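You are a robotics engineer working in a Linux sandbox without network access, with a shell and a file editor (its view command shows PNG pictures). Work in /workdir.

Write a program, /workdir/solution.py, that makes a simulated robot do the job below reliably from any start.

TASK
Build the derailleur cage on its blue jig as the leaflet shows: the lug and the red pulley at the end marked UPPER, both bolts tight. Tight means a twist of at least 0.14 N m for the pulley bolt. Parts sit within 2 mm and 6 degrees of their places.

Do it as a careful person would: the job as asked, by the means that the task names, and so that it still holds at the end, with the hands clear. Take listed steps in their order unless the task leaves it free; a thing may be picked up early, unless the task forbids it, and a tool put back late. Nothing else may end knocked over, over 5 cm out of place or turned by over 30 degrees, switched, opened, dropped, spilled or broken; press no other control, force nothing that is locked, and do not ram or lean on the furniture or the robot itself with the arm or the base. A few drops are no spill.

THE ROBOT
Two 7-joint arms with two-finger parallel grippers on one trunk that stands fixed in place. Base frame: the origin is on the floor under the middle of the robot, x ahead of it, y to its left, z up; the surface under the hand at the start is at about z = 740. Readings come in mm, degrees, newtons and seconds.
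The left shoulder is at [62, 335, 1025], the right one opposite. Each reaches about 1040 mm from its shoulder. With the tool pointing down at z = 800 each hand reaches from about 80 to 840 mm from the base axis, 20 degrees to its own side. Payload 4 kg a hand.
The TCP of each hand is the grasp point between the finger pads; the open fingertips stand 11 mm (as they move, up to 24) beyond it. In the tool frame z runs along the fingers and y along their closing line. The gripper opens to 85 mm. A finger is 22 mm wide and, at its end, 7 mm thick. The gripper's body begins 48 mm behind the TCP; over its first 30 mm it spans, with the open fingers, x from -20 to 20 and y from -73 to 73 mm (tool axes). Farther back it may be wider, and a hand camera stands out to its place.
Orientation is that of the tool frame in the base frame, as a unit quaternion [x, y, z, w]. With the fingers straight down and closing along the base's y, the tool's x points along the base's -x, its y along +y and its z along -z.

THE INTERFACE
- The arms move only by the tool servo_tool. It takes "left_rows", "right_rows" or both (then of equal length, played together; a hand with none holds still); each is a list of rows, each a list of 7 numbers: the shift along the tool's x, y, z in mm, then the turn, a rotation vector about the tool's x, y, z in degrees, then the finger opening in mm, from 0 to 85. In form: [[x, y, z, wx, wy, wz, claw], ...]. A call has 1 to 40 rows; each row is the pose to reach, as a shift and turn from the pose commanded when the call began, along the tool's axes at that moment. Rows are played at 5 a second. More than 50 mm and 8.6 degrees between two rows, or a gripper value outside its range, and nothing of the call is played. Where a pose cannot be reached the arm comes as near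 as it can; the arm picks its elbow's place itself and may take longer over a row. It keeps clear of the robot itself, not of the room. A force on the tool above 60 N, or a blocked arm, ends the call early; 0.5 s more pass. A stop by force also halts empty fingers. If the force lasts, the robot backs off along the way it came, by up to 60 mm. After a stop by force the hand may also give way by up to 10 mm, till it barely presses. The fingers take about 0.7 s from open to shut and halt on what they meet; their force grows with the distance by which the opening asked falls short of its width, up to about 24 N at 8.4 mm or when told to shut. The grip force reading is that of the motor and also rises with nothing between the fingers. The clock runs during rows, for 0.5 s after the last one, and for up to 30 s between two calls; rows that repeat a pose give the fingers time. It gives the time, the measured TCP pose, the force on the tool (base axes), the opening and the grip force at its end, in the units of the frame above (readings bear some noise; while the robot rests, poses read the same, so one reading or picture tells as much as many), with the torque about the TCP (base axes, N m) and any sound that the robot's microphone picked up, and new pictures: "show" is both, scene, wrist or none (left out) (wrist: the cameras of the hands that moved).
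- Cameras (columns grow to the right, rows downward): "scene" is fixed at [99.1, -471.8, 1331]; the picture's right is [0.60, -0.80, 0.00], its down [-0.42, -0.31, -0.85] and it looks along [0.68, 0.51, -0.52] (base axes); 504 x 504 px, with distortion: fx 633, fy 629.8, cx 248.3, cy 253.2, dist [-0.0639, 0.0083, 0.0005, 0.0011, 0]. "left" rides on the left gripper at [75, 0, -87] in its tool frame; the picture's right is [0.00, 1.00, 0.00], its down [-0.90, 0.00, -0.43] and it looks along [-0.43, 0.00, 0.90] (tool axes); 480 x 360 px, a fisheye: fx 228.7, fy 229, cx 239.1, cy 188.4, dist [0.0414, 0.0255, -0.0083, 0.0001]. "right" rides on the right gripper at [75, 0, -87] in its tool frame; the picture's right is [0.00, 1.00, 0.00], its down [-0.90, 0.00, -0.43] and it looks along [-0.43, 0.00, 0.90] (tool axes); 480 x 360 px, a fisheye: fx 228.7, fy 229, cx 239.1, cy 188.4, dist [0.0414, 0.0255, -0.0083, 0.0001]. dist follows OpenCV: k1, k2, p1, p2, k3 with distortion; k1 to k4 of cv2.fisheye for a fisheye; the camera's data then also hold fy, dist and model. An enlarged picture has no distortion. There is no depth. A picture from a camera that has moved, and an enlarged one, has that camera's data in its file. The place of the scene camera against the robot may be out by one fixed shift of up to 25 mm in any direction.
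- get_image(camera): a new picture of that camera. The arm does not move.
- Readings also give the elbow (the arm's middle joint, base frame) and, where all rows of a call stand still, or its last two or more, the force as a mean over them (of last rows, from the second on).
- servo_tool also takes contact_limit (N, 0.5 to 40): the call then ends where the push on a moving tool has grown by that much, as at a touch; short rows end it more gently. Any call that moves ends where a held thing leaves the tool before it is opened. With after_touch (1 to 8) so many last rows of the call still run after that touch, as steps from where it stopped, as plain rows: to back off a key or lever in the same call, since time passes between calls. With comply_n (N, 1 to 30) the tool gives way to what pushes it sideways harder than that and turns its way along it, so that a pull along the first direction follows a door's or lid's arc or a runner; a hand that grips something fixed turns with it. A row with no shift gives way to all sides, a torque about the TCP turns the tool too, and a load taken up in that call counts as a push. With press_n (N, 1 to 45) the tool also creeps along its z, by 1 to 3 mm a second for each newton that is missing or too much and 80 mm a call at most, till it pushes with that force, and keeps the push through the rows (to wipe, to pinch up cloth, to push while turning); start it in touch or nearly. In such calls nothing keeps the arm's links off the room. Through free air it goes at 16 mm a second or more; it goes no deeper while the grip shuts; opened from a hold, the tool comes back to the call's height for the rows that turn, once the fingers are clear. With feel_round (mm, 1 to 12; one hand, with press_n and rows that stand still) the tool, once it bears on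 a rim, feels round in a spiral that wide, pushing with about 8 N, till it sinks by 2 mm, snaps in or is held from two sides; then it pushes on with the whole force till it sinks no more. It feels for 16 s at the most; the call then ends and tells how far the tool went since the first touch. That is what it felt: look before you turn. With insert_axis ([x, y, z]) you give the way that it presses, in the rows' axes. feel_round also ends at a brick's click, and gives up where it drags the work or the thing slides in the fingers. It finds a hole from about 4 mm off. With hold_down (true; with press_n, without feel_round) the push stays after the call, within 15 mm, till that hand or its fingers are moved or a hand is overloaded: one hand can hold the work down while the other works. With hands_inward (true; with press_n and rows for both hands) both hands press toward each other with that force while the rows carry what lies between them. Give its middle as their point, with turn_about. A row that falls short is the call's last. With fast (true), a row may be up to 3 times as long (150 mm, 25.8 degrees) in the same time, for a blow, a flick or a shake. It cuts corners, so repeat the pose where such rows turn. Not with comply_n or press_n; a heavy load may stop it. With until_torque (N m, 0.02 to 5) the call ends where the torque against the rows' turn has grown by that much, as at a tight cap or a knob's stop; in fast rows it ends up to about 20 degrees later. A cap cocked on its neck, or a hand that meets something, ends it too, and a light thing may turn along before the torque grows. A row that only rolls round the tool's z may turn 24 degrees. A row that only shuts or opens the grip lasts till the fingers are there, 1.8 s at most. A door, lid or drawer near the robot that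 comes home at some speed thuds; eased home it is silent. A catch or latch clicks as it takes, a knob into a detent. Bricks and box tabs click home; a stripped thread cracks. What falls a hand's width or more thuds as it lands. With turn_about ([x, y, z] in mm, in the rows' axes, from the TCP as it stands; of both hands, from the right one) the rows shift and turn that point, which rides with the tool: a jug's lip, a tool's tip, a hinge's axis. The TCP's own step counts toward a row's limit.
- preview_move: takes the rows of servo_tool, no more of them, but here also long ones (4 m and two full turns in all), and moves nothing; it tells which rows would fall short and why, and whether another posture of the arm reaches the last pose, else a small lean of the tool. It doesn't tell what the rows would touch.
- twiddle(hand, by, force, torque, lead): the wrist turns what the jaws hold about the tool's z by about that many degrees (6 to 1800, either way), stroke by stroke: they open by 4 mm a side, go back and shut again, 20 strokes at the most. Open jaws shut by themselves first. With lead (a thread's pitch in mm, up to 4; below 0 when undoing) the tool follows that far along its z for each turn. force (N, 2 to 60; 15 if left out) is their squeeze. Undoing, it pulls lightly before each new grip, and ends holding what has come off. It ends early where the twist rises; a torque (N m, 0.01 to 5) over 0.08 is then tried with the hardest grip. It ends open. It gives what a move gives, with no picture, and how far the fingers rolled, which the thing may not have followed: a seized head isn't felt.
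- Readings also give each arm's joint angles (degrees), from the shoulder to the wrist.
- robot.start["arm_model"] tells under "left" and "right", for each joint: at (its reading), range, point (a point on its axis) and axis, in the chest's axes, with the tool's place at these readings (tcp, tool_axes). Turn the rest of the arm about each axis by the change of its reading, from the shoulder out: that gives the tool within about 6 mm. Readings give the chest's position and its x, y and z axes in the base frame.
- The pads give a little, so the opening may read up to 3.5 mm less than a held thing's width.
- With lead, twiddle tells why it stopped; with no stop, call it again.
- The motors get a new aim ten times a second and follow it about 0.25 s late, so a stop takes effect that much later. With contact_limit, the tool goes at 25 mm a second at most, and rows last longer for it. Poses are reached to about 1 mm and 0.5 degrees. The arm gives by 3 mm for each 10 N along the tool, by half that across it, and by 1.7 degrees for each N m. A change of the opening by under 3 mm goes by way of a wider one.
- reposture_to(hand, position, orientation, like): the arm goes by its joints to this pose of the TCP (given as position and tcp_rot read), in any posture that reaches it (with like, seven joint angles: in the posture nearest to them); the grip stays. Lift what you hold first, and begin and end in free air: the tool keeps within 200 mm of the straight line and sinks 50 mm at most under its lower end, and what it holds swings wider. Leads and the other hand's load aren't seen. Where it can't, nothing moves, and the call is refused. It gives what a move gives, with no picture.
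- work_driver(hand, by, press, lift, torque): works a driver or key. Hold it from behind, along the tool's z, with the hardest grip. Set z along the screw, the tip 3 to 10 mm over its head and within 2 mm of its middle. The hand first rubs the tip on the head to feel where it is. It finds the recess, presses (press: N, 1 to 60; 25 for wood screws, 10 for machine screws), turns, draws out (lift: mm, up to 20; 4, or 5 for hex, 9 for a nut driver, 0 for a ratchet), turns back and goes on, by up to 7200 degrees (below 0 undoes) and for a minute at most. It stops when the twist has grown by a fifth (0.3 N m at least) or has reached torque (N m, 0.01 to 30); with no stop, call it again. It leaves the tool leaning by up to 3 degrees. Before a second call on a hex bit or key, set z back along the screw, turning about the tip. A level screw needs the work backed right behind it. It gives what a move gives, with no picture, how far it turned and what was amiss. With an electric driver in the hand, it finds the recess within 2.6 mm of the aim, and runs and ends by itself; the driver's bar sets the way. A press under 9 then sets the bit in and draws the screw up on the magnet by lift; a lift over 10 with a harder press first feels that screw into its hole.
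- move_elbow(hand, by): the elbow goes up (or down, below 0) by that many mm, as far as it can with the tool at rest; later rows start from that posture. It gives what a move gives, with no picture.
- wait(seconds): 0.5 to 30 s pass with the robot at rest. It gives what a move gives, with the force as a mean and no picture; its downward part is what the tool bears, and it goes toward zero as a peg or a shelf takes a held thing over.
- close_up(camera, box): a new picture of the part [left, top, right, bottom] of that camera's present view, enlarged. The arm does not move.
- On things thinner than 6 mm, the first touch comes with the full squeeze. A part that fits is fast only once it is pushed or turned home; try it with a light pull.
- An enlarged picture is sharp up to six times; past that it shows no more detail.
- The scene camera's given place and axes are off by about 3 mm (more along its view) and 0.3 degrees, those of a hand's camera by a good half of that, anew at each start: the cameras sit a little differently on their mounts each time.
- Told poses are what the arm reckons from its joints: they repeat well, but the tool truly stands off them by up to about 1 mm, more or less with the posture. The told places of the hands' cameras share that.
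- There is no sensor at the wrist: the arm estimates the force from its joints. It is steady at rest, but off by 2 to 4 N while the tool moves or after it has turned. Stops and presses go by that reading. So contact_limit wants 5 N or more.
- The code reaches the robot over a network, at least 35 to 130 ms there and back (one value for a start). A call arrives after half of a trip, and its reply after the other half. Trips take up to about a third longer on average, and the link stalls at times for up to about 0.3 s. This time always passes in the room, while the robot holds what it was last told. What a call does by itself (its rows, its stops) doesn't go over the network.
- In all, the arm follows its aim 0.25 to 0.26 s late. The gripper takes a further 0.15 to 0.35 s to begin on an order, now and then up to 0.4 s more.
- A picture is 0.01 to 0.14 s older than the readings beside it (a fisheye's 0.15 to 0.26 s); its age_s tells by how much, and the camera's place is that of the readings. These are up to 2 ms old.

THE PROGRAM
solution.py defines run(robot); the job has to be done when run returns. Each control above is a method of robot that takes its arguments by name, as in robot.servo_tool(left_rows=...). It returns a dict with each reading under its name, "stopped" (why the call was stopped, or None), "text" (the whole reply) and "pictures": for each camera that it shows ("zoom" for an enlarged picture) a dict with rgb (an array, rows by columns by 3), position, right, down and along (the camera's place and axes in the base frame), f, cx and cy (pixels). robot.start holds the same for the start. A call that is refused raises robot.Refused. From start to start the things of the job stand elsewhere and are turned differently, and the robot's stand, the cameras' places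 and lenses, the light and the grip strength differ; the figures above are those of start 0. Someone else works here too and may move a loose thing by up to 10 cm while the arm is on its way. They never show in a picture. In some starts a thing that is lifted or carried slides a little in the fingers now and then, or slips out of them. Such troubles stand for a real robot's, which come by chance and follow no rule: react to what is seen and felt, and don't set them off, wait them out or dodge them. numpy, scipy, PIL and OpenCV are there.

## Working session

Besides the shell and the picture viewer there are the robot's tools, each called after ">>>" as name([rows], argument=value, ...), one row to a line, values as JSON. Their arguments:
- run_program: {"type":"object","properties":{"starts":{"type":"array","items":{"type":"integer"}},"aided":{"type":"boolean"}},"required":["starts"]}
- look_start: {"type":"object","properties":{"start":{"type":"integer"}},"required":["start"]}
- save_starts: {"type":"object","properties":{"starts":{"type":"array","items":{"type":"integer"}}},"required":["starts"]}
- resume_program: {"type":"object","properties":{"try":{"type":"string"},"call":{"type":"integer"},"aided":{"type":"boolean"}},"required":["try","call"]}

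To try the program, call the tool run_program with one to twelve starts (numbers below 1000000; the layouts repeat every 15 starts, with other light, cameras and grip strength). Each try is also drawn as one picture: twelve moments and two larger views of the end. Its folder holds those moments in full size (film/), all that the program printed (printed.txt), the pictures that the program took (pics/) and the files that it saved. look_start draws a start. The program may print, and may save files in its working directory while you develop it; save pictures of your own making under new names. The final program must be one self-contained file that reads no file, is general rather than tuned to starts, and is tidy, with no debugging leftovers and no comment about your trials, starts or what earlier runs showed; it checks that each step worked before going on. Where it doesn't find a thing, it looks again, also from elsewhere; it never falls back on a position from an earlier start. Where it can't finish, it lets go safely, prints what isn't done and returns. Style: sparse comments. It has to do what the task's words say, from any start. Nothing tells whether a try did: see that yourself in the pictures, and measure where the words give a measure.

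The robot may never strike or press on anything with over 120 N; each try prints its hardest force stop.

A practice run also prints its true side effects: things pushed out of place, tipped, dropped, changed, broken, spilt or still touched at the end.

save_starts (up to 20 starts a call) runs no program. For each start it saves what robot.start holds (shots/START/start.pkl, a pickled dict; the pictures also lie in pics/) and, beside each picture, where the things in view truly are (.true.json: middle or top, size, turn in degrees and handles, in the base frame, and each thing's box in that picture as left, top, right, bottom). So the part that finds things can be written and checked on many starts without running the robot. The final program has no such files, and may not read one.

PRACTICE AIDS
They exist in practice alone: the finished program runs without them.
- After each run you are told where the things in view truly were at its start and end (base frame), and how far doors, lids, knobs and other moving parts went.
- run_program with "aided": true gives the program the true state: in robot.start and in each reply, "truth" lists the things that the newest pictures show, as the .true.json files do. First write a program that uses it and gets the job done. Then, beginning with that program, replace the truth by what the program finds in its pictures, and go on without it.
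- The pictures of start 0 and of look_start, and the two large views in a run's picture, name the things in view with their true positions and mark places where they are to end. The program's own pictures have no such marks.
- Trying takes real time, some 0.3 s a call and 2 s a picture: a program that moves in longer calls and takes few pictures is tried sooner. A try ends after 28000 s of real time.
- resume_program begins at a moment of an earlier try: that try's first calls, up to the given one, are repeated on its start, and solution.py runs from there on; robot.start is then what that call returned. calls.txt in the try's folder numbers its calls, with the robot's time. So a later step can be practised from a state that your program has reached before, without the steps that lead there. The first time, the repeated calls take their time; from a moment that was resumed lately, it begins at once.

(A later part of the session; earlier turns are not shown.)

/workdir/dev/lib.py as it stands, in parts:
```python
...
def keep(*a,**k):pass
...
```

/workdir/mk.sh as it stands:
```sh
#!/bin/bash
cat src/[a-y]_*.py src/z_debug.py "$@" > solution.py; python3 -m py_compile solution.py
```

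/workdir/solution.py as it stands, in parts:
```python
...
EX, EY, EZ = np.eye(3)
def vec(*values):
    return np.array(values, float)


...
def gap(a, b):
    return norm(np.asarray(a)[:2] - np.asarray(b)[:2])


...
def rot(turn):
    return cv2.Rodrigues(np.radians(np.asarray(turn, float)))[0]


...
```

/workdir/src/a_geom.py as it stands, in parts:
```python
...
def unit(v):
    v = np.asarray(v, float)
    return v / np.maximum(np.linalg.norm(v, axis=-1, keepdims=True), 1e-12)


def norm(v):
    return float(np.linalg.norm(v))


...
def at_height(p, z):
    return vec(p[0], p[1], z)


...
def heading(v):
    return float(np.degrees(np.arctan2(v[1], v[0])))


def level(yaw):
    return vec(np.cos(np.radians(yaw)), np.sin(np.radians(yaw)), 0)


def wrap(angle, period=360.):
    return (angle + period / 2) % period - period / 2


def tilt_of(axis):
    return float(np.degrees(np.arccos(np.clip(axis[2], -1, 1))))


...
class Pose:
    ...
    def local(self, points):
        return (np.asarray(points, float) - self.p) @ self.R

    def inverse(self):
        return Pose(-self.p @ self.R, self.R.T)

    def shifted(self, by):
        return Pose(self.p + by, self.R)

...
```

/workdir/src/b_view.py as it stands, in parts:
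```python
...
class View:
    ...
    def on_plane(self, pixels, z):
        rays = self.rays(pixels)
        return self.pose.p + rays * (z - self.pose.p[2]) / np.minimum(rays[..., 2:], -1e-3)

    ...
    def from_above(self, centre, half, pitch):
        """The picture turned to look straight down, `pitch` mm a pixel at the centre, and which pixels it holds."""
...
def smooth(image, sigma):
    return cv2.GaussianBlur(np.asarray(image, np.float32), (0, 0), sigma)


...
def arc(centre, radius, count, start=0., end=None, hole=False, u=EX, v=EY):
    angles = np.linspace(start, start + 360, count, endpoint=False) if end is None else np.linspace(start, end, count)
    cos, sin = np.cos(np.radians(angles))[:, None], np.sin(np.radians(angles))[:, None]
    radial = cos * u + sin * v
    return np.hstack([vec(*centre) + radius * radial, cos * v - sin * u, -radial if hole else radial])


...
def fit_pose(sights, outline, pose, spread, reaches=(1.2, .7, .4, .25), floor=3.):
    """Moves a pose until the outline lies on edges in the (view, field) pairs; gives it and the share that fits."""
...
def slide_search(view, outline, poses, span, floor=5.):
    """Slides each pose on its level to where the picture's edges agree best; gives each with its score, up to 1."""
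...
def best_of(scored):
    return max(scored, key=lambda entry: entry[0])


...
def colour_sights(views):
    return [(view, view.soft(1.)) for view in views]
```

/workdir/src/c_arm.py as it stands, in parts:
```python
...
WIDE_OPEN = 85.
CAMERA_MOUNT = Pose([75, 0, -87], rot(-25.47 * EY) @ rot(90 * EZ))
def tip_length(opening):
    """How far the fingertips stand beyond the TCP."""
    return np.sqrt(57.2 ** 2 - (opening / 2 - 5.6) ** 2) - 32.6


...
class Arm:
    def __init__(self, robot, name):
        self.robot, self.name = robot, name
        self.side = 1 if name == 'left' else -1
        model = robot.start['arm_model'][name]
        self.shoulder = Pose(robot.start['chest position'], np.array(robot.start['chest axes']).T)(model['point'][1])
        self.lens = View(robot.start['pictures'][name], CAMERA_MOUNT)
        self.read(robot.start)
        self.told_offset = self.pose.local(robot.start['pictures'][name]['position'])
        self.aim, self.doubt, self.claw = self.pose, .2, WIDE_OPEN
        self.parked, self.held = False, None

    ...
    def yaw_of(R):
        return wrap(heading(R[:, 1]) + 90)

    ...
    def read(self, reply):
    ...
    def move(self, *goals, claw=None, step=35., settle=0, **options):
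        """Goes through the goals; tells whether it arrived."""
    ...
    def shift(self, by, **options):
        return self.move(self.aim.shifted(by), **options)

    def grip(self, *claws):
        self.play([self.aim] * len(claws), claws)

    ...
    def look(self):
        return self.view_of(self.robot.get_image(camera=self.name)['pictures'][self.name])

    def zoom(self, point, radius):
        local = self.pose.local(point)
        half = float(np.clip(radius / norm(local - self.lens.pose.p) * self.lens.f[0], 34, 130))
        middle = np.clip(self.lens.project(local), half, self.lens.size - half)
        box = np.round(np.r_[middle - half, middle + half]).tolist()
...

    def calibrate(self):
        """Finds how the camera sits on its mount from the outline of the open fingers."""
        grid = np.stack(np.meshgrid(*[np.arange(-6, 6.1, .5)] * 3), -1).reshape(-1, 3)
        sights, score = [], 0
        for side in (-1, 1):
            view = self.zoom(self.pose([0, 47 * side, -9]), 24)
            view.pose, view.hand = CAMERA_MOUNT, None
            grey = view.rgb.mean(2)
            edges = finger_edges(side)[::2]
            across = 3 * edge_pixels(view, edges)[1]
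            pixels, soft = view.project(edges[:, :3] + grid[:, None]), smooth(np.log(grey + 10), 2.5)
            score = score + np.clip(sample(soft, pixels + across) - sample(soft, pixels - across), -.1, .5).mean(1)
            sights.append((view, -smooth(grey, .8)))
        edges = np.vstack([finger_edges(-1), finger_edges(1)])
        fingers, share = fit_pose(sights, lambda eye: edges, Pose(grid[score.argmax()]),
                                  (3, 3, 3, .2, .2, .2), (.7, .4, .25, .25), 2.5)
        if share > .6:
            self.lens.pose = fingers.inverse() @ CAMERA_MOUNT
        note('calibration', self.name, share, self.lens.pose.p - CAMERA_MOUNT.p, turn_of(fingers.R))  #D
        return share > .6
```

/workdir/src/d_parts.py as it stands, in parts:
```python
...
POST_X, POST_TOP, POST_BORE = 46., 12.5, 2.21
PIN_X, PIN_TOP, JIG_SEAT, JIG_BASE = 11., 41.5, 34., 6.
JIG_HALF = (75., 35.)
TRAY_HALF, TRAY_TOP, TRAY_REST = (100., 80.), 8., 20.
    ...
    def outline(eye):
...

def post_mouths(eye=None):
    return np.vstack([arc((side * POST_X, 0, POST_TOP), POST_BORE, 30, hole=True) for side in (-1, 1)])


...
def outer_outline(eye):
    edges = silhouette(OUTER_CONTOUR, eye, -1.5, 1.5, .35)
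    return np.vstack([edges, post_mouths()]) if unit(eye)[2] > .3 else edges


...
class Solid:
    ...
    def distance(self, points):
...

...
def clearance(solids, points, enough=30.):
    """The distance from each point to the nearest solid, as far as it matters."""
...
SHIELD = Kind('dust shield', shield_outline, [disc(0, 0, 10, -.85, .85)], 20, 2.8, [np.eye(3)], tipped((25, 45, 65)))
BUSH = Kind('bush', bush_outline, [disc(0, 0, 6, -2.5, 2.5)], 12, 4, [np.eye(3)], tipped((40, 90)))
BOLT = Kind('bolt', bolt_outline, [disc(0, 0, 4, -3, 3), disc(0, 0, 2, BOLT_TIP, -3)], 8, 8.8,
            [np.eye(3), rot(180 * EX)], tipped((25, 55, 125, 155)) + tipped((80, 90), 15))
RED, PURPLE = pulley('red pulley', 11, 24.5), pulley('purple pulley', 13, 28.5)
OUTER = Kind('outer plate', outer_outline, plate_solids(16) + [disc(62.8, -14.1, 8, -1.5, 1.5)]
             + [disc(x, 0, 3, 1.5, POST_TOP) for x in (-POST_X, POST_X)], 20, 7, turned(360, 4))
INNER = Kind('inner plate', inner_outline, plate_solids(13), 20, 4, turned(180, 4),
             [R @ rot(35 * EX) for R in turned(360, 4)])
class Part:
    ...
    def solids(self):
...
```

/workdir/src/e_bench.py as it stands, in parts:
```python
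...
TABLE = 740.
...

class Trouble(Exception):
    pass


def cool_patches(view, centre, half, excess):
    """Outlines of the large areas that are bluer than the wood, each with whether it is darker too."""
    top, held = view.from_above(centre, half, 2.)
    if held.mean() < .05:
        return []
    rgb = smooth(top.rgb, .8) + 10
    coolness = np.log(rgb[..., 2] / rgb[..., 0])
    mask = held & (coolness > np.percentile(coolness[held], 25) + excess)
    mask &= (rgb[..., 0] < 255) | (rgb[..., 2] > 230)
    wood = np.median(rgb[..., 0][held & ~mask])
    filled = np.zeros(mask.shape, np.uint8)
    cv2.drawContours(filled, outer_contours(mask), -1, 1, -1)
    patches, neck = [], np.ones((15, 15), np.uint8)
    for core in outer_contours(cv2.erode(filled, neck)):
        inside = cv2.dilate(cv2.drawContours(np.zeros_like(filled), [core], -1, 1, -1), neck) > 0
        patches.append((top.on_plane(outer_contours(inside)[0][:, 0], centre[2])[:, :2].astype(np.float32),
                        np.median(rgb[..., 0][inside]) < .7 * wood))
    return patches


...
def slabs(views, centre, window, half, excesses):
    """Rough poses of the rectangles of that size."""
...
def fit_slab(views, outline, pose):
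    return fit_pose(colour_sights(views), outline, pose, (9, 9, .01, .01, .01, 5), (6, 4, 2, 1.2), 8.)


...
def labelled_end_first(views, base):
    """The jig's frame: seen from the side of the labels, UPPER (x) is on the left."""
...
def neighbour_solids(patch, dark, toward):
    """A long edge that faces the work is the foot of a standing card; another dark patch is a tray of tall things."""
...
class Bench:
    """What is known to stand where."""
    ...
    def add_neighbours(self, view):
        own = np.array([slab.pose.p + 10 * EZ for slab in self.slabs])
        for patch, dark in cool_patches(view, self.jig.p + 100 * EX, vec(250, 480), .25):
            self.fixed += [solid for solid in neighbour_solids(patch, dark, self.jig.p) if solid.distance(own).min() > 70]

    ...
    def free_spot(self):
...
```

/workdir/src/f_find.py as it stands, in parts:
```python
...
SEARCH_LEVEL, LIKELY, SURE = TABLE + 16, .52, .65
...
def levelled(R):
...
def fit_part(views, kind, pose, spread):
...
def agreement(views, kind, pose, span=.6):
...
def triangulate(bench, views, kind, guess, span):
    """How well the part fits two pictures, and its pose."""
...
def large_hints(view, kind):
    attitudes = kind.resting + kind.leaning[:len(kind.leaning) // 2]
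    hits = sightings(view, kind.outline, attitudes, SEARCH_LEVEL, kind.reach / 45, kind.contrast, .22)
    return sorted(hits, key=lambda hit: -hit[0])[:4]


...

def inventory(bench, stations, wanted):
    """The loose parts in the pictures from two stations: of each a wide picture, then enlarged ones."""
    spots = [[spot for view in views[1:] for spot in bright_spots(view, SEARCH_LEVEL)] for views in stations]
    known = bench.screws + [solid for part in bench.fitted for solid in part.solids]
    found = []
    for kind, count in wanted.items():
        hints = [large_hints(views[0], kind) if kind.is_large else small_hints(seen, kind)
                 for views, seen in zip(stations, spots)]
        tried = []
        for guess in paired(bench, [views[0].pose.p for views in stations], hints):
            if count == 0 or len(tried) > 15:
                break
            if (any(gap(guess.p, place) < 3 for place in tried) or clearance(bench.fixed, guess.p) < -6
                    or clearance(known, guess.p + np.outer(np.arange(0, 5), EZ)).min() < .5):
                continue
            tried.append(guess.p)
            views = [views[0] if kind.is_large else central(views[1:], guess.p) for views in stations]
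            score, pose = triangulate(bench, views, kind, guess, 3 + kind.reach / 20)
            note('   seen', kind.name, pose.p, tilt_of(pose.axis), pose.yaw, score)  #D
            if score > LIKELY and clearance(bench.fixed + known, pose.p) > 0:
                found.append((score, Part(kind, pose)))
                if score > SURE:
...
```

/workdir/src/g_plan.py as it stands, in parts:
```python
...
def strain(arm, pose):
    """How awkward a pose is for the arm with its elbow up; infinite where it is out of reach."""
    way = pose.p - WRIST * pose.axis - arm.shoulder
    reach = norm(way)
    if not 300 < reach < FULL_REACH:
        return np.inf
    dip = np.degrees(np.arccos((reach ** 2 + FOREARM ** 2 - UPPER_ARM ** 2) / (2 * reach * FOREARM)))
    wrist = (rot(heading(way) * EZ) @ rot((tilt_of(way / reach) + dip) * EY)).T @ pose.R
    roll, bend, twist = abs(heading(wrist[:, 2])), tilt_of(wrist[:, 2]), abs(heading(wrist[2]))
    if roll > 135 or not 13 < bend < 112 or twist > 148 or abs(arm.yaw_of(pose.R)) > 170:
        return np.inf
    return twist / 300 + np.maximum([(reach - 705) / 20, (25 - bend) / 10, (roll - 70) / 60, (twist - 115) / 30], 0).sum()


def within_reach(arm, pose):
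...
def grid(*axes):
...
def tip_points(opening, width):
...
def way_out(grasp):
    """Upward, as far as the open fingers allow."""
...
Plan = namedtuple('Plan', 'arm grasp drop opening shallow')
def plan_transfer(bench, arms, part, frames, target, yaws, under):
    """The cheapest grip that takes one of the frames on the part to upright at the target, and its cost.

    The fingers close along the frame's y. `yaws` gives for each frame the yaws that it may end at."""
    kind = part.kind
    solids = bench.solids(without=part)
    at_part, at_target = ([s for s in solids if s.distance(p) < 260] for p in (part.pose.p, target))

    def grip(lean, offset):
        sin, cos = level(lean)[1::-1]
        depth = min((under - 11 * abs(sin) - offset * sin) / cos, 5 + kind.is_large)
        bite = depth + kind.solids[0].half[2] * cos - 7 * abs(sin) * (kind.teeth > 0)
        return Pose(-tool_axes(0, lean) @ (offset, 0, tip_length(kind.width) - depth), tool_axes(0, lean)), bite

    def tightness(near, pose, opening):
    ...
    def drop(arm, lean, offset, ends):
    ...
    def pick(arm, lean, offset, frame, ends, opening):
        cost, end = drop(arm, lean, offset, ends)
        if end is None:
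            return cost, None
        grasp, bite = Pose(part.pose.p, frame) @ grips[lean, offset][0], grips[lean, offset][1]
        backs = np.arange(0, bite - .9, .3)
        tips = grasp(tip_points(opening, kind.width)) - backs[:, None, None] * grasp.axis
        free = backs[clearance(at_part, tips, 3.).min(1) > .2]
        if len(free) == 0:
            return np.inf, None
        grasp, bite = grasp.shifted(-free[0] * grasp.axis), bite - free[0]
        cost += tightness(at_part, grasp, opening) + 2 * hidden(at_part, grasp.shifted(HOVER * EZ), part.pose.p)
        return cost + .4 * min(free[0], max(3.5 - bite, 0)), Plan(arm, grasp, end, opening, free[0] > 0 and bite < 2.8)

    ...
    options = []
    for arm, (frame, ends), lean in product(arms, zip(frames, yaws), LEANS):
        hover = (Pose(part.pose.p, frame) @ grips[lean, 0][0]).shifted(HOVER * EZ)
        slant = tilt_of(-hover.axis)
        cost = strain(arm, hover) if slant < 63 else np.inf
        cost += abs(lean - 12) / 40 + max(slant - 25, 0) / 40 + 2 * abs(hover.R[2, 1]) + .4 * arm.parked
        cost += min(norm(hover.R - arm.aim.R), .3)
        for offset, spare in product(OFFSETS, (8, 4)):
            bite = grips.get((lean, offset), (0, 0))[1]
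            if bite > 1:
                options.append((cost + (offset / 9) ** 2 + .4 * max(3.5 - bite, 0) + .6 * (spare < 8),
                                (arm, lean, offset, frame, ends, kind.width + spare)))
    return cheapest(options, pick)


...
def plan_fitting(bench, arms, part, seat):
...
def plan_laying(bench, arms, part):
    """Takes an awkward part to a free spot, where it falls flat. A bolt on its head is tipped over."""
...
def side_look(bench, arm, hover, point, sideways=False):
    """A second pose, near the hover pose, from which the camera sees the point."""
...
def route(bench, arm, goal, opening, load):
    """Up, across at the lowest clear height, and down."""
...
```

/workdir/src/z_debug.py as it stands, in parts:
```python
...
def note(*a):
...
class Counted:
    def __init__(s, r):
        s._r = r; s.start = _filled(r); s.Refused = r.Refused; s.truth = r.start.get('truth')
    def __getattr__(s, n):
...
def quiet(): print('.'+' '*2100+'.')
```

View /workdir/pics/a.png

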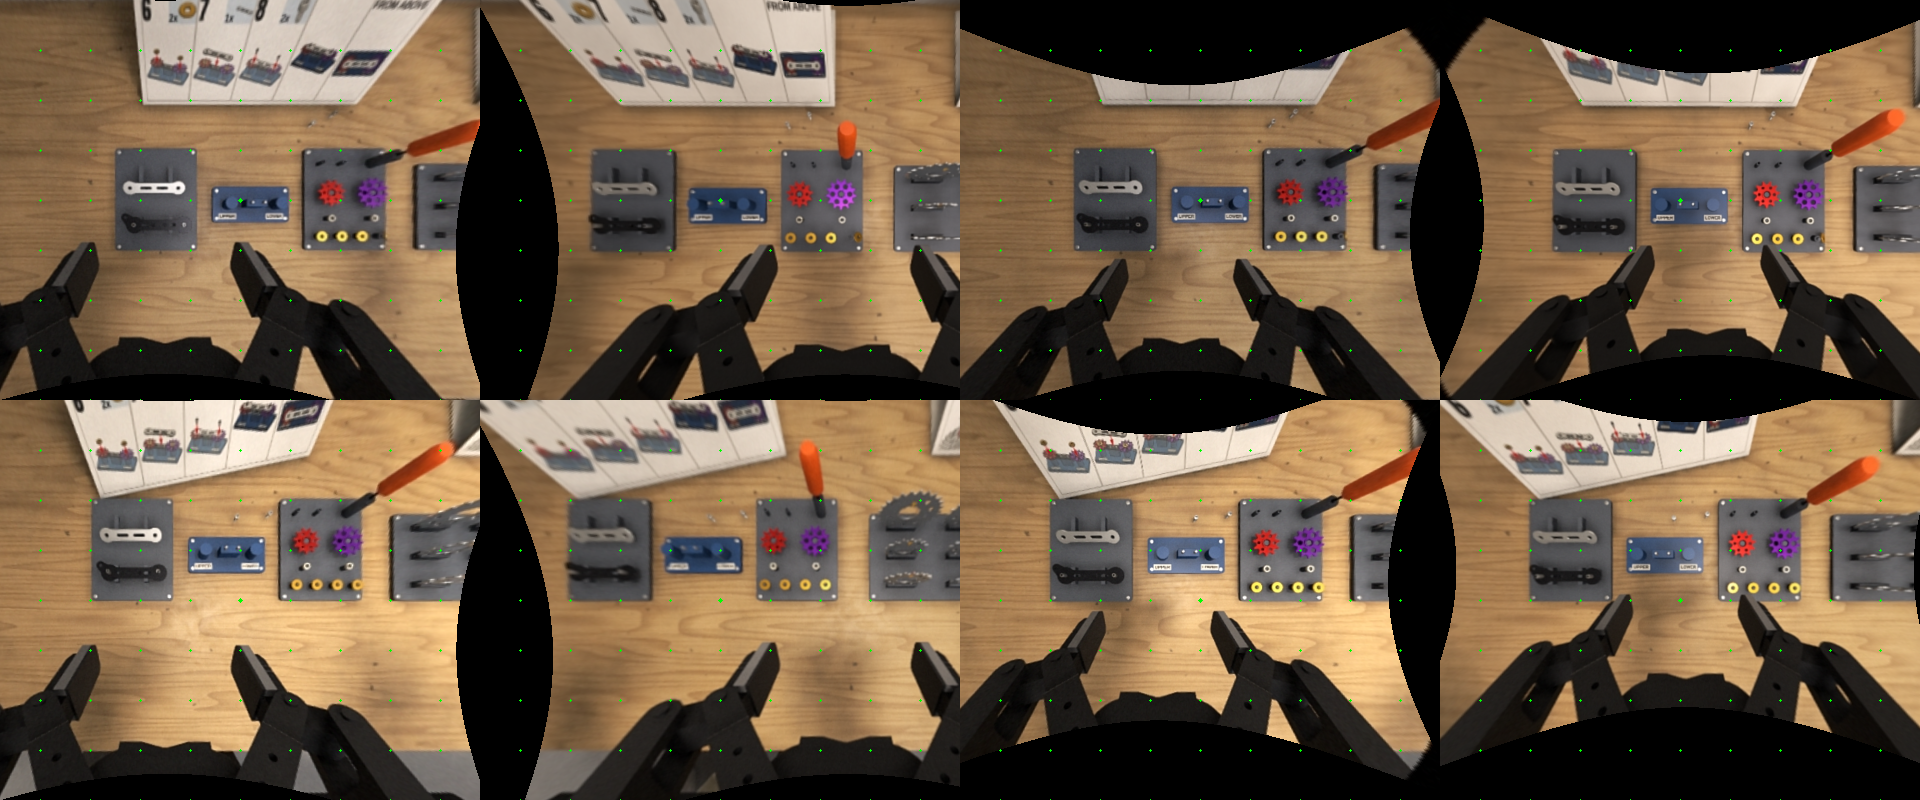

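```bash
cd /workdir; cat > src/h_cell.py <<'E'
# ---------------------------------------------------------------- moving about and looking around

STATIONS = (((-70, 15), (-70, -125)), ((-130, 70), (-20, -60)), ((0, 60), (-140, -90)))


class Cell:
    """The robot at its bench."""

    def __init__(self, robot):
        self.arms = [Arm(robot, name) for name in ('left', 'right')]
        self.bench = None
        self.missing = {OUTER: 1, INNER: 1, PURPLE: 1, RED: 1, SHIELD: 4, BUSH: 2, BOLT: 2}
        self.last_seen, self.mistaken = {}, []

    def other(self, arm):
        return self.arms[arm is self.arms[0]]

    def travel(self, arm, goal, claw=None, alone=True):
        if alone:
            self.park(self.other(arm))
        claw = arm.claw if claw is None else claw
        load = [arm.held.pose(arm.held.kind.hull[::3])] if arm.held else []
        poses = route(self.bench, arm, goal, max(claw, arm.opening), load)
        arm.parked = False
        if claw > arm.claw + 12 and arm.aim.p[2] < TABLE + 110:
            arm.move(*poses[:len(poses) // 2 + 1])
            poses = poses[len(poses) // 2:]
        if not arm.move(*poses, claw=claw, settle=2) and not arm.move(goal, settle=2, contact_limit=12):
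            raise Trouble(f'the {arm.name} hand did not get where it was sent')

    def park(self, arm):
        if not arm.parked:
            self.travel(arm, Pose((400, 360 * arm.side, 1000), tool_axes(0)), alone=False)
            arm.parked = True

    def find_bench(self):
        for arm in self.arms:
            arm.calibrate()
        for x, y, lean in ((520, 200, 30), (560, 150, 22), (480, 260, 28)):
            views = []
            for arm in self.arms:
                arm.move(Pose((x, y * arm.side, 1010), tool_axes(0, lean)), settle=2)
                if not arm.calibrated:
                    arm.calibrate()
                views.append(arm.look())
            self.bench = recognise_bench(views)
            if self.bench:
                return
        raise Trouble('the jig and its trays are not in sight')

    def survey(self, centre, kinds, variant=0):
        """Looks from two stations for parts of these kinds around a place."""
        bench, centre = self.bench, at_height(centre, TABLE + 10)
        arm = min(self.arms, key=lambda arm: gap(arm.shoulder, centre) + 40 * arm.parked)
        small = not all(kind.is_large for kind in kinds)
        stations = []
        for x, y in STATIONS[variant % len(STATIONS)]:
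            poses = [Pose(centre + (x, y * arm.side, 290) - R @ CAMERA_MOUNT.p, R)
                     for R in (tool_axes(0, lean) for lean in (25, 15, 5))]
            poses = [within_reach(arm, pose) for pose in poses]
            self.travel(arm, min(poses, key=lambda pose: max(strain(arm, pose), 2)), WIDE_OPEN)
            tiles = grid((-115, 0, 115), (-115, 0, 115), 0) if small else []
            stations.append([arm.zoom(centre, 170 if small else 140)] + [arm.zoom(centre + tile, 75) for tile in tiles])
        bench.loose = [part for part in bench.loose if part.kind not in kinds or gap(part.pose.p, centre) > 200]
        keep('survey', stations=stations, kinds=[k.name for k in kinds], centre=centre)  #D
        for part in inventory(bench, stations, {kind: self.missing[kind] for kind in kinds}, self.mistaken):
            bench.loose = [old for old in bench.loose if gap(old.pose.p, part.pose.p) > 5] + [part]
            judge('found', part)  #D

    def take_stock(self):
        self.survey(self.bench.plate_tray.p, [INNER, OUTER], 1)
        self.survey(self.bench.parts_tray((30, 15, 0)), [PURPLE, RED, SHIELD, BUSH, BOLT])

    def find(self, kind):
        """The loose parts of a kind; where none is known, it looks until it has one."""
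        bench = self.bench
        home = bench.plate_tray if kind.is_plate else bench.parts_tray
        places = [self.last_seen.get(kind, home((60, 15, 0))), bench.jig((0, -50, 0)), home((-130, 30, 0)),
                  home((0, 130 * np.sign(home.p[1] - bench.jig.p[1]), 0)), bench.jig((110, 150, 0)),
                  2 * bench.jig.p - home.p]
        for variant, place in product((1, 2), places):
            if any(part.kind is kind for part in bench.loose):
                break
            self.survey(place, [kind], variant)
        return [part for part in bench.loose if part.kind is kind]

    def inspect(self, arm, poses, kind, guess, claw=None):
        """The part's pose, from two poses of the hand; None where it is not there."""
        views = []
        for pose in poses:
            self.travel(arm, pose, claw)
            views.append(arm.zoom(guess.p, kind.reach + 12))
        score, pose = triangulate(self.bench, views, kind, guess, 7)
        note('inspect', kind.name, pose.p - guess.p, tilt_of(pose.axis), score)  #D
        keep('inspect', views=views, kind=kind.name, guess=guess, fit=pose, score=score)  #D
        return pose if score > LIKELY - .07 else None

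    def measure(self, arm, outline, guess, spots, radius):
        """The pose of something level, from enlarged pictures of some spots on it."""
        views = [arm.zoom(guess(spot), radius) for spot in spots]
        shifts = [slide_search(view, outline, [guess], 4)[0] for view in views]
        pose = guess.shifted(np.mean([found.p - guess.p for _, found in shifts], 0))
        pose, share = fit_pose(colour_sights(views), outline, pose, (3, 3, .01, .01, .01, 2), (1.6, 1., .5, .3, .25))
        note('measure', pose.p, pose.p - guess.p, pose.yaw, np.array([s for s, _ in shifts]), share)  #D
        keep('measure', views=views, outline=outline.__name__, guess=guess, fit=pose)  #D
        return pose if best_of(shifts)[0] > .4 else None


E
cat > src/i_fit.py <<'E'
# ---------------------------------------------------------------- fitting one part

# Heights above the middle of the outer plate: where the part sits, first bears on a rim, and is let go.
Step = namedtuple('Step', 'kind end seat rim release')
UPPER, LOWER = 1, -1
STEPS = [Step(OUTER, 0, 0, 7.5, 0),
         Step(SHIELD, UPPER, 2.35, 13.35, 5.5), Step(SHIELD, LOWER, 2.35, 13.35, 5.5),
         Step(BUSH, UPPER, 5.7, 15, 7.6), Step(BUSH, LOWER, 5.7, 15, 7.6),
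         Step(RED, UPPER, 5.7, 10.7, 5.2), Step(PURPLE, LOWER, 5.7, 10.7, 5.2),
         Step(SHIELD, UPPER, 9, 13.35, 9.4), Step(SHIELD, LOWER, 9, 13.35, 9.4),
         Step(INNER, 0, 11.4, 14, 10.6),
         Step(BOLT, UPPER, 20.5, 24.5, 20.3), Step(BOLT, LOWER, 20.5, 24.5, 20.3)]


def describe(step):
    return step.kind.name + {UPPER: ' at UPPER', LOWER: ' at LOWER', 0: ''}[step.end]


def spiral(pitch, yaw):
    """The middle twice, then two rings around it."""
    rings = [(1, (0, 180, 60, 240, 120, 300)), (1.9, (0, 180, 30, 210, 330, 150, 60, 240, 300, 120, 90, 270))]
    return [0 * EZ] * 2 + [pitch * radius * level(yaw + turn) for radius, turns in rings for turn in turns]


def holds(arm, kind):
    return -3.6 < arm.opening - kind.width < 2


def lose(cell, kind, place, why):
    cell.last_seen[kind] = place
    raise Trouble(f'the {kind.name} {why}')


def check_hold(cell, arm):
    held = arm.held
    if not holds(arm, held.kind):
        arm.held = None
        lose(cell, held.kind, (cell.last_seen[held.kind] + arm.pose.p) / 2, 'is no longer in the fingers')
    cell.last_seen[held.kind] = arm.pose(held.pose.p)


def choose(cell, parts, seat):
    """The handiest of these parts, its plan, and whether that leads straight to the seat."""
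    plans = [(*plan_fitting(cell.bench, cell.arms, part, seat), part) for part in parts]
    direct = min(cost for cost, _, _ in plans) < 12
    if not direct:
        plans = [(*plan_laying(cell.bench, cell.arms, part), part) for part in parts]
    cost, plan, part = min(plans, key=lambda entry: entry[0])
    if plan is None:
        cell.bench.loose = [other for other in cell.bench.loose if other not in parts]
        lose(cell, part.kind, part.pose.p, 'lies where the fingers cannot take it')
    note('plan', part.kind.name, part.pose.p, direct, cost, show_plan(plan, part))  #D
    return part, plan, direct


def approach(cell, kind, seat):
    """Brings an open hand over a part and makes sure of how that lies."""
    parts = cell.find(kind)
    if not parts:
        raise Stuck(f'no {kind.name} was found')
    part, plan, direct = choose(cell, parts, seat)
    for _ in range(3):
        arm, hover = plan.arm, plan.grasp.shifted(HOVER * way_out(plan.grasp))
        beside = side_look(cell.bench, arm, hover, part.pose.p, kind.is_plate)
        pose = cell.inspect(arm, [beside, hover], kind, part.pose, plan.opening)
        if pose is None:
            cell.bench.loose.remove(part)
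            cell.mistaken.append(part)
            lose(cell, kind, part.pose.p, 'is not where it was seen')
        part.pose = pose
        judge('pre', part)  #D
        part, plan, direct = choose(cell, [part], seat)
        if plan.arm is arm and norm(plan.grasp.R - hover.R) < .45:
            return part, plan, direct
    raise Trouble(f'the {kind.name} looks different from each side')


def pick(cell, part, plan):
    arm, kind, out = plan.arm, part.kind, way_out(plan.grasp)
    arm.move(plan.grasp.shifted(20 * out), claw=plan.opening)
    for _ in range(2):
        arm.move(plan.grasp.shifted(-1.2 * plan.shallow * EZ), step=3, contact_limit=8, pressing=plan.shallow)
        if not arm.reply['stopped']:
            break
    short = (arm.pose.p - plan.grasp.p) @ out
    held = plan.grasp.inverse() @ part.pose if plan.shallow else arm.pose.inverse() @ part.pose
    if short < 1.8:
        arm.grip(0, 0)
    note('gripped', arm.opening, arm.force, arm.pose.p - plan.grasp.p, held.p)  #D
    if short >= 1.8 or not holds(arm, kind):
        arm.grip(plan.opening, plan.opening)
        arm.shift(HOVER * out, step=10)
        raise Trouble(f'the fingers missed the {kind.name}')
    cell.bench.loose.remove(part)
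    cell.last_seen[kind] = part.pose.p
    arm.held = Part(kind, Pose(held.p * (1, 0, 1), held.R))
    arm.shift(HOVER * EZ, step=7)
    check_hold(cell, arm)


def look_in_hand(cell, arm):
    """Measures anew how the part sits in the fingers."""
    check_hold(cell, arm)
    kind, held = arm.held.kind, arm.held.pose
    view = arm.zoom(arm.pose(held.p), kind.reach + 10)
    pivots = (0, 0) if kind.is_large else (0, 0, -15, 15, -30, 30, -50, 50)
    found = slide_search(view, kind.outline, [view.hand @ Pose(held.p, rot(a * EY) @ held.R) for a in pivots], 6, kind.contrast)
    score, pose = best_of([(score - .08 * (a != 0), pose) for a, (score, pose) in zip(pivots, found)])
    pose = fit_part([view], kind, pose, (4, 4, 3, 2, 2, 3) if kind.is_large else (4, 4, .05, .3, .3, 3))
    score = agreement([view], kind, pose)
    note('in hand', (view.hand.inverse() @ pose).p, (view.hand.inverse() @ pose).p - held.p, tilt_of(pose.axis), score)  #D
    keep('hand', views=[view], kind=kind.name, guess=view.hand @ held, fit=pose, score=score)  #D
    judge('hand', Part(kind, pose))  #D
    if score > .35:
        arm.held.pose = view.hand.inverse() @ pose


def let_go(cell, arm):
    """Opens the fingers and draws them off the part; gives the part as it was left."""
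    part, arm.held = Part(arm.held.kind, arm.pose @ arm.held.pose), None
    arm.grip(*[part.kind.width + 5] * 3)
    arm.shift(HOVER * way_out(arm.aim), step=8)
    cell.last_seen[part.kind] = part.pose.p
    return part


def lay_down(cell, arm, R):
    held = arm.held
    pose = Pose(cell.bench.free_spot() - R @ held.pose.p, R)
    lowest = pose(np.vstack([held.pose(held.kind.hull), tip_points(held.kind.width, 0)]))[:, 2].min()
    pose = pose.shifted((TABLE - lowest) * EZ)
    cell.travel(arm, pose.shifted(20 * EZ))
    check_hold(cell, arm)
    arm.move(pose, step=3, contact_limit=8, pressing=True)
    part = let_go(cell, arm)
    cell.survey(part.pose.p, [part.kind])


def locate_seat(cell, arm, step, hover):
    """Looks at the pins or posts that the held part goes onto."""
    base = cell.bench.jig.shifted((JIG_SEAT + 1.5) * EZ)
    cell.travel(arm, side_look(cell.bench, arm, hover, base((step.end * POST_X, 0, POST_TOP)), step.kind.is_plate))
    check_hold(cell, arm)
    if step.kind is OUTER:
        jig = cell.measure(arm, jig_top_outline, cell.bench.jig, [(x, 0, JIG_SEAT) for x in (0, -POST_X, POST_X)], 22)
        if jig:
            return jig.shifted((JIG_SEAT + 1.5) * EZ)
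    else:
        posts = [cell.measure(arm, post_mouth, Pose(base((end * POST_X, 0, POST_TOP))), [0 * EZ], 12)
                 for end in ([step.end] if step.end else [LOWER, UPPER])]
        if all(posts):
            yaw = base.yaw if step.end else heading(posts[1].p - posts[0].p)
            return Pose(np.mean([post.p for post in posts], 0) - POST_TOP * EZ, rot(yaw * EZ))
    raise Trouble(f'the place for the {describe(step)} is not in sight')


def righted(arm, base):
    """The attitude of the hand in which its part is level, and a plate in line with the base."""
    part = arm.aim @ arm.held.pose
    if arm.held.kind.is_plate:
        return rot((part.yaw + wrap(base.yaw - part.yaw, 180)) * EZ) @ arm.held.pose.R.T
    return rot(unit(np.cross(part.axis, EZ)) * tilt_of(part.axis)) @ arm.aim.R


def lower_onto(cell, arm, step, base):
    """Lowers the held part; where it bears on a rim, it tries again a little to the side."""
    def at(height, offset=0):
        return Pose(base.p + height * EZ + offset - R @ arm.held.pose.p, R)
    R, kind = arm.aim.R, step.kind
    clear = max(step.rim, POST_TOP + kind.foot) + 5
    cell.travel(arm, at(clear + 3))
    for count, offset in enumerate(spiral(.9 if kind is BOLT else 1.3, arm.yaw)):
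        if count % 6 == 1 or count == 0:
            if count:
                arm.move(at(clear), step=4, settle=2)
            look_in_hand(cell, arm)
            R = righted(arm, base)
            if norm(R - arm.aim.R) > .3:
                raise Trouble(f'the {kind.name} has turned in the fingers')
        arm.move(at(step.rim + 2.5, offset), step=4, contact_limit=10)
        arm.move(at(step.release, offset), step=1.3, contact_limit=7, pressing=True)
        height = arm.pose(arm.held.pose.p)[2] - base.p[2]
        note('lowered', count, arm.pose(arm.held.pose.p) - base.p, step[2:], arm.force, arm.opening)  #D
        if height < step.rim - min(2., (step.rim - step.seat) / 2):
            return
        check_hold(cell, arm)
        arm.shift(3 * EZ, step=3)
    arm.move(at(clear), step=4)
    raise Trouble(f'the {describe(step)} does not go on')


def confirm(cell, arm, step, base):
    """Lets go and checks from two sides that the part has reached its seat."""
    part, seat = let_go(cell, arm), base.p + step.seat * EZ
    beside = side_look(cell.bench, arm, arm.aim, seat, step.kind.is_plate)
    pose = cell.inspect(arm, [arm.aim, beside], step.kind, Pose(seat, part.pose.R))
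    if pose is None:
        lose(cell, step.kind, seat, 'is not on its seat')
    part.pose = pose
    judge('seated', part)  #D
    if gap(pose.p, seat) > 2 or abs(pose.p[2] - seat[2]) > 2.4 or tilt_of(pose.axis) > 15:
        cell.bench.loose.append(part)
        raise Trouble(f'the {describe(step)} does not sit right')
    cell.bench.fitted.append(Part(step.kind, Pose(seat, levelled(pose.R))))
    cell.missing[step.kind] -= 1


def fit(cell, step):
    seat = cell.bench.jig @ Pose((step.end * POST_X, 0, JIG_SEAT + 1.5 + max(step.release, step.seat)))
    for _ in range(12):
        try:
            for arm in cell.arms:
                if arm.held:
                    lay_down(cell, arm, tool_axes(arm.yaw, 0))
            part, plan, direct = approach(cell, step.kind, seat.shifted(EZ * (1.5 if step.kind is BOLT else .5)))
            pick(cell, part, plan)
            if not direct:
                lay_down(cell, plan.arm, plan.drop.R)
                continue
            base = locate_seat(cell, plan.arm, step, plan.drop.shifted(HOVER * EZ))
            lower_onto(cell, plan.arm, step, base)
            return confirm(cell, plan.arm, step, base)
        except Trouble as trouble:
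            print(f'Trying again: {trouble}.')
    raise Stuck(f'the {describe(step)} could not be fitted')


E
python3 - <<'E'
p='src/c_arm.py';s=open(p).read()
s=s.replace("self.parked, self.held = False, None","self.parked, self.calibrated, self.held = False, False, None")
s=s.replace("""        if share > .6:
            self.lens.pose = fingers.inverse() @ CAMERA_MOUNT
""","""        if share > .6:
            self.lens.pose, self.calibrated = fingers.inverse() @ CAMERA_MOUNT, True
""").replace("        return share > .6\n","")
open(p,'w').write(s)
p='src/d_parts.py';s=open(p).read()
s=s.replace('''def post_mouths(eye=None):
    return np.vstack([arc((side * POST_X, 0, POST_TOP), POST_BORE, 30, hole=True) for side in (-1, 1)])
''','''def post_mouth(eye, centre=(0, 0, 0)):
    return arc(centre, POST_BORE, 30, hole=True)
''').replace("return np.vstack([edges, post_mouths()]) if unit(eye)[2] > .3 else edges","mouths = [post_mouth(eye, (x, 0, POST_TOP)) for x in (-POST_X, POST_X) if unit(eye)[2] > .3]\n    return np.vstack([edges, *mouths])")
open(p,'w').write(s)
p='src/e_bench.py';s=open(p).read()
s=s.replace('''class Trouble(Exception):
    pass
''','''class Trouble(Exception):
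    """A setback that another attempt may overcome."""


class Stuck(Exception):
    """The job cannot go on."""
''')
s+='''def recognise_bench(views):
    for pose in slabs(views, vec(640, 0, TABLE + JIG_BASE), vec(300, 550), JIG_HALF, (1., 1.15, 1.3)):
        jig = labelled_end_first(views, fit_slab(views, jig_base_outline, pose))
        rough = slabs(views, jig.p + TRAY_TOP * EZ, vec(250, 400), TRAY_HALF, (.3, .45))
        trays = [fit_slab(views, tray_outline, tray) for tray in rough if gap(tray.p, jig.p) < 260]
        if len(trays) == 2:
            trays = [Pose(tray.p, rot(wrap(tray.yaw, 180) * EZ)) for tray in trays]
            return Bench(jig, *sorted(trays, key=lambda tray: -jig.local(tray.p)[0]), views)
    return None


'''
s=s.replace("(6, 4, 2, 1.2), 8.)","(6, 4, 2, 1.2), 8.)[0]")
open(p,'w').write(s)
p='src/f_find.py';s=open(p).read()
s=s.replace("def inventory(bench, stations, wanted):","def inventory(bench, stations, wanted, mistaken):")
s=s.replace("known = bench.screws + [solid for part in bench.fitted for solid in part.solids]","others = bench.fitted + [part for part in bench.loose if part.kind not in wanted]\n    known = bench.screws + [solid for part in others for solid in part.solids]")
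s=s.replace("""        tried = []
        for guess""","""        wrong = [part.pose.p for part in mistaken if part.kind is kind]
        tried = [place for place in wrong if sum(gap(place, other) < 3 for other in wrong) > 1]
        for guess""")
s=s.replace("np.arange(0, 5), EZ)).min() < .5","np.arange(-3, 12), EZ)).min() < .5").replace("key=lambda hit: -hit[0])[:4]","key=lambda hit: -hit[0])[:12]")
open(p,'w').write(s)
p='src/z_debug.py';s=open(p).read()
s=s.replace("s._r = r; s.start","_ROBOT.append(s); s._r = r; s.start")
s+='''
_ROBOT = []
_NM = {'dust shield': 'dust shield', 'pulley bush': 'bush', 'pulley bolt': 'bolt', 'upper pulley': 'red pulley', 'lower pulley': 'purple pulley', 'outer cage plate': 'outer plate', 'inner cage plate': 'inner plate', 'hex driver': 'driver'}
def judge(tag, part):
    T = [t for t in (_ROBOT[0].truth or []) if _NM.get(t['name']) == part.kind.name] if _ROBOT else []
    c = part.pose({'bolt': (0, 0, -4.5), 'outer plate': (4.4, -3, 5.5)}.get(part.kind.name, (0, 0, 0)))
    if not T: return note('  ' + tag, part.kind.name, part.pose.p, round(tilt_of(part.pose.axis))) if tag == 'found' else None
    t = min(T, key=lambda t: norm(c - t['centre']))
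    note('  T', tag, part.kind.name, t['centre'], 'err', np.round(c - t['centre'], 1), 'tilt', round(tilt_of(part.pose.axis)), t['tilt'], 'yaw', round(part.pose.yaw), t['yaw'])
def _yl(P): return round(Arm.yaw_of(P.R)), round(float(np.degrees(np.arcsin(P.R[2, 0]))))
def show_plan(plan, part): return f'{plan.arm.name} pick{_yl(plan.grasp)} drop{_yl(plan.drop)} local{np.round(plan.grasp.local(part.pose.p) - (0, 0, tip_length(part.kind.width)), 1)} open {plan.opening} {plan.shallow}'
'''
open(p,'w').write(s)
E
cat > dev/m1.py <<'E'
def run(robot):
    robot=Counted(robot)
    cell=Cell(robot)
    try:
        cell.find_bench();b=cell.bench;note(b.jig.p,b.jig.yaw,len(b.fixed));cell.take_stock()
        for step in STEPS:
            note('=====',describe(step),_time.process_time())
            fit(cell,step)
    except (Stuck,Trouble) as e: print('STUCK',e)
    quiet()
E
./mk.sh dev/m1.py
cat > /tmp/v.py <<'E'
exec(open('dev/lib.py').read())
S=load('024_start13');over=S[0]['views'];B=recognise_bench(over);own=np.array([slab.pose.p + 10 * EZ for slab in B.slabs])
for v in over:
    for patch,dark in cool_patches(v,B.jig.p+100*EX,vec(250,480),.25):
        print(patch.min(0),patch.max(0),dark,[(s.half,s.distance(own)) for s in neighbour_solids(patch,dark,B.jig.p)])
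    top,held=v.from_above(B.jig.p+100*EX,vec(250,480),2.);rgb=smooth(top.rgb,.8)+10;c=np.log(rgb[...,2]/rgb[...,0]);print(np.percentile(c[held],25),c[90:125:3,150])
E
python3 /tmp/v.py
```

```text
[ 918.67 -397.78] [1036.67 -373.78] False []
[ 600.67 -397.78] [ 788.67 -253.78] True [(array([ 94.,  72., 120.]), array([334.  , 518.65, 149.04]))]
[1022.67 -137.78] [1036.67 -109.78] False []
[ 600.67 -193.78] [802.67 -29.78] True [(array([101.,  82., 120.]), array([110.  , 294.65, -74.96]))]
[654.67   0.22] [728.67 156.22] True [(array([ 78.,  37., 120.]), array([-34.  , 108.65, 104.96]))]
[ 598.67 -135.78] [1034.67  394.22] False [(array([211.73,  75.  , 146.  ]), array([ 20.39, -29.23, 144.68]))]
-0.6386789 [-0.61 -0.63 -0.63 -0.64 -0.62 -0.59 -0.39 -0.14 -0.14 -0.13 -0.13 -0.13]
[ 890.67 -397.78] [1006.67 -371.78] False []
[ 600.67 -397.78] [ 814.67 -247.78] True [(array([107.,  75., 120.]), array([328.  , 512.65, 143.04]))]
[ 598.67 -185.78] [802.67 -21.78] True [(array([102.,  82., 120.]), array([102.  , 286.65, -81.04]))]
[652.67   6.22] [728.67 164.22] True [(array([ 79.,  38., 120.]), array([-36.  , 100.65, 110.96]))]
[600.67 -77.78] [1036.67  554.22] False [(array([206.07,  75.  , 146.  ]), array([ 24.52, -30.62, 149.16]))]
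-0.64471364 [-0.36 -0.2  -0.15 -0.15 -0.15 -0.14 -0.14 -0.14 -0.14 -0.14 -0.13 -0.14]
```

```bash
cd /workdir; python3 - <<'E'
p='src/e_bench.py';s=open(p).read()
s=s.replace("def cool_patches(view, centre, half, excess):","def cool_patches(view, centre, half, excess, known=()):")
s=s.replace("""    wood = np.median(rgb[..., 0][held & ~mask])
""","""    wood = np.median(rgb[..., 0][held & ~mask])
    mask &= clearance(known, top.on_plane(np.dstack(np.indices(mask.shape)[::-1]), centre[2])) > 8
""")
s=s.replace("vec(250, 480), .25):","vec(250, 480), .25, self.slabs):")
open(p,'w').write(s)
E
./mk.sh dev/m1.py
cat > dev/t3.py <<'E'
exec(open('dev/lib.py').read())
import time
def note(*a):
    if a[0]=='plan':print('     ',*[round(x,1) if isinstance(x,float) else x for x in a[1:]],round(time.time()-t,1))
class Rb:start=pickle.load(open('shots/0/start.pkl','rb'))
for fn in sorted(glob.glob(f'runs/{sys.argv[1]}')):
    S=load(fn[5:]);t=time.time()
    cell=Cell(Rb);B=cell.bench=recognise_bench(S[0]['views']);sv=[d for d in S if d['tag']=='survey']
    B.loose=inventory(B,sv[0]['stations'],{INNER:1,OUTER:1},[])+inventory(B,sv[1]['stations'],{PURPLE:1,RED:1,SHIELD:4,BUSH:2,BOLT:2},[])
    print(fn,len(B.fixed),len(B.loose),round(time.time()-t))
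    for step in STEPS:
        seat = B.jig @ Pose((step.end * POST_X, 0, JIG_SEAT + 1.5 + max(step.release, step.seat)+(1.5 if step.kind is BOLT else .5)));t=time.time()
        P=[p for p in B.loose if p.kind is step.kind]
        try:
            if P:B.loose.remove(choose(cell,P,seat)[0])
        except Trouble as e:print(e)
        B.fitted.append(Part(step.kind,B.jig@Pose((step.end*POST_X,0,35.5+step.seat))))
E
timeout 500 python3 -u dev/t3.py '024_start[01]'
```

```text
runs/024_start0 26 12 22
      outer plate [647.46 161.37 761.5 ] True 0.9 left pick(-90, 10) drop(-90, 10) local[ 0.   0.  -5.2] open 28 False 0.0
      dust shield [ 626.4  -185.57  760.85] True 0.8 right pick(15, 5) drop(30, 5) local[-0.   0.  -1.8] open 28 False 0.3
      dust shield [ 626.25 -147.24  760.85] True 0.6 right pick(15, 0) drop(30, 0) local[ 0.   0.  -2.8] open 28 False 0.3
      bush [ 660.38 -164.17  762.5 ] True 0.4 right pick(15, 15) drop(30, 15) local[ 0.   0.  -1.2] open 20 False 0.5
      bush [ 661.98 -191.73  750.5 ] True 0.5 right pick(15, 5) drop(30, 5) local[-0.  -0.  -1.3] open 20 False 0.1
      red pulley [ 708.55 -163.8   762.5 ] True 0.4 right pick(8, 10) drop(49, 10) local[-0. -0. -6.] open 57.0 False 0.1
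      purple pulley [ 708.64 -241.87  762.5 ] True 1.6 right pick(-62, 20) drop(27, 20) local[-0.   0.  -4.5] open 65.0 False 1.6
      dust shield [ 626.44 -223.88  760.85] True 0.8 right pick(15, 5) drop(30, 5) local[ 0.   0.  -1.8] open 28 False 0.2
      dust shield [ 626.51 -262.08  760.85] True 0.6 right pick(0, 0) drop(30, 0) local[ 0.   0.  -2.8] open 28 False 0.1
      inner plate [738.5 168.6 761.5] True 0.9 left pick(-95, 10) drop(-90, 10) local[ 0.  -0.  -2.1] open 28 False 0.0
      bolt [ 808.45 -133.36  752.  ] True 0.4 right pick(15, 15) drop(30, 15) local[-0.  -0.  -0.8] open 16 False 0.1
      bolt [ 791.31 -204.34  751.  ] False 4.2 right pick(120, -33) drop(90, 25) local[4.  0.  1.5] open 16 False 2.0
runs/024_start1 26 12 10
      outer plate [549.55 210.79 761.5 ] True 0.7 right pick(90, 10) drop(90, 10) local[ 0.  -0.  -5.2] open 28 False 0.0
      dust shield [ 525.01 -136.04  760.85] True 0.6 left pick(-45, 0) drop(-30, 0) local[ 0.  -0.  -2.8] open 28 False 2.7
      dust shield [525.32 -97.49 760.85] True 0.6 right pick(30, 0) drop(30, 0) local[ 0.   0.  -2.8] open 28 False 2.6
      bush [ 559.46 -114.64  762.5 ] True 0.4 left pick(-45, 10) drop(-30, 10) local[ 0.  -0.  -2.1] open 20 False 0.2
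      bush [ 559.07 -195.51  762.5 ] True 0.4 left pick(-45, 15) drop(-30, 15) local[-0.   0.  -1.2] open 20 False 0.1
      red pulley [ 608.08 -114.83  762.5 ] True 0.4 right pick(24, 10) drop(49, 10) local[ 0.  0. -6.] open 57.0 False 0.2
      purple pulley [ 607.97 -193.29  762.5 ] True 1.1 left pick(-62, 20) drop(-42, 20) local[ 0.  -0.  -4.5] open 65.0 False 1.0
      dust shield [ 524.71 -174.53  760.85] True 0.6 left pick(-45, 0) drop(-30, 0) local[-0.   0.  -2.8] open 28 False 1.6
      dust shield [ 526.43 -225.64  755.34] True 3.7 right pick(91, 6) drop(105, -35) local[ 7.5 -0.  -1. ] open 28 False 1.3
      inner plate [619.89 220.12 757.51] False 0.9 left pick(-90, 10) drop(-90, 10) local[-0. -0. -6.] open 28 False 0.1
      bolt [744.62 -88.8  752.  ] True 0.5 right pick(0, 15) drop(45, 15) local[ 0. -0. -5.] open 16 False 0.6
      bolt [ 764.39 -131.09  752.  ] True 0.9 left pick(-30, 25) drop(-15, 25) local[-0.   0.  -4.6] open 16 False 0.4
```

```bash
cd /workdir; python3 - <<'E'
p='src/g_plan.py';s=open(p).read()
s=s.replace("""        bite = depth + kind.solids[0].half[2] * cos - 7 * abs(sin) * (kind.teeth > 0)
""","""        bite = depth - 7 * abs(sin) * (kind.teeth > 0)
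""")
s=s.replace("backs = np.arange(0, bite - .9, .3)","backs = np.arange(0, bite - least, .3)")
s=s.replace("cost + .4 * min(free[0], max(3.5 - bite, 0)), Plan(arm, grasp, end, opening, free[0] > 0 and bite < 2.8)","cost + .5 * min(free[0], max(2.5 - bite, 0)), Plan(arm, grasp, end, opening, free[0] > 0 and bite < 1.5)")
s=s.replace("    solids = bench.solids(without=part)\n","    solids, least = bench.solids(without=part), .4 - .4 * kind.solids[0].half[2]\n")
s=s.replace("""            bite = grips.get((lean, offset), (0, 0))[1]
            if bite > 1:
                options.append((cost + (offset / 9) ** 2 + .4 * max(3.5 - bite, 0)""","""            bite = grips.get((lean, offset), (None, least))[1]
            if bite > least:
                options.append((cost + (offset / 10) ** 2 + .5 * max(2.5 - bite, 0)""")
s=s.replace("    return twist / 300 + np.maximum([(reach - 705) / 20, (25 - bend) / 10, (roll - 70) / 60, (twist - 115) / 30], 0).sum()","    excesses = (reach - 600) / 400, (reach - 705) / 25, (25 - bend) / 10, (roll - 70) / 60, (twist - 115) / 30\n    return twist / 300 + np.maximum(excesses, 0).sum()")
open(p,'w').write(s)
E
./mk.sh dev/m1.py;timeout 500 python3 -u dev/t3.py '024_start[0]' | cut -c1-150
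```

```text
runs/024_start0 26 12 16
      outer plate [647.46 161.37 761.5 ] True 1.1 left pick(-90, 10) drop(-90, 10) local[ 0.   0.  -5.2] open 28 False 0.0
      dust shield [ 626.4  -185.57  760.85] True 1.1 right pick(15, 5) drop(30, 5) local[-0.   0.  -1.8] open 28 False 0.9
      dust shield [ 626.44 -223.88  760.85] True 0.9 right pick(15, 0) drop(30, 0) local[ 0.  -0.  -2.8] open 28 False 0.8
      bush [ 660.38 -164.17  762.5 ] True 0.8 right pick(15, 10) drop(30, 10) local[ 0.  -0.  -2.1] open 20 False 2.8
      bush [ 661.98 -191.73  750.5 ] True 1.1 right pick(15, 0) drop(30, 0) local[-0.  -0.  -2.2] open 20 False 0.7
      red pulley [ 708.55 -163.8   762.5 ] True 0.6 right pick(8, 15) drop(49, 15) local[ 0.  -0.  -5.3] open 57.0 False 0.1
      purple pulley [ 708.64 -241.87  762.5 ] True 1.7 right pick(-62, 20) drop(27, 20) local[-0.   0.  -4.5] open 65.0 False 0.9
      dust shield [ 626.25 -147.24  760.85] True 1.1 right pick(15, 5) drop(30, 5) local[ 0.  -0.  -1.8] open 28 False 0.4
      dust shield [ 626.51 -262.08  760.85] True 0.9 right pick(0, 0) drop(30, 0) local[ 0.   0.  -2.8] open 28 False 0.1
      inner plate [738.5 168.6 761.5] True 1.6 left pick(-95, 10) drop(-90, 10) local[ 0.  -0.  -2.1] open 28 False 0.0
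      bolt [ 808.45 -133.36  752.  ] True 0.9 right pick(15, 25) drop(30, 25) local[-4. -0. -5.] open 16 False 0.2
the bolt lies where the fingers cannot take it
```

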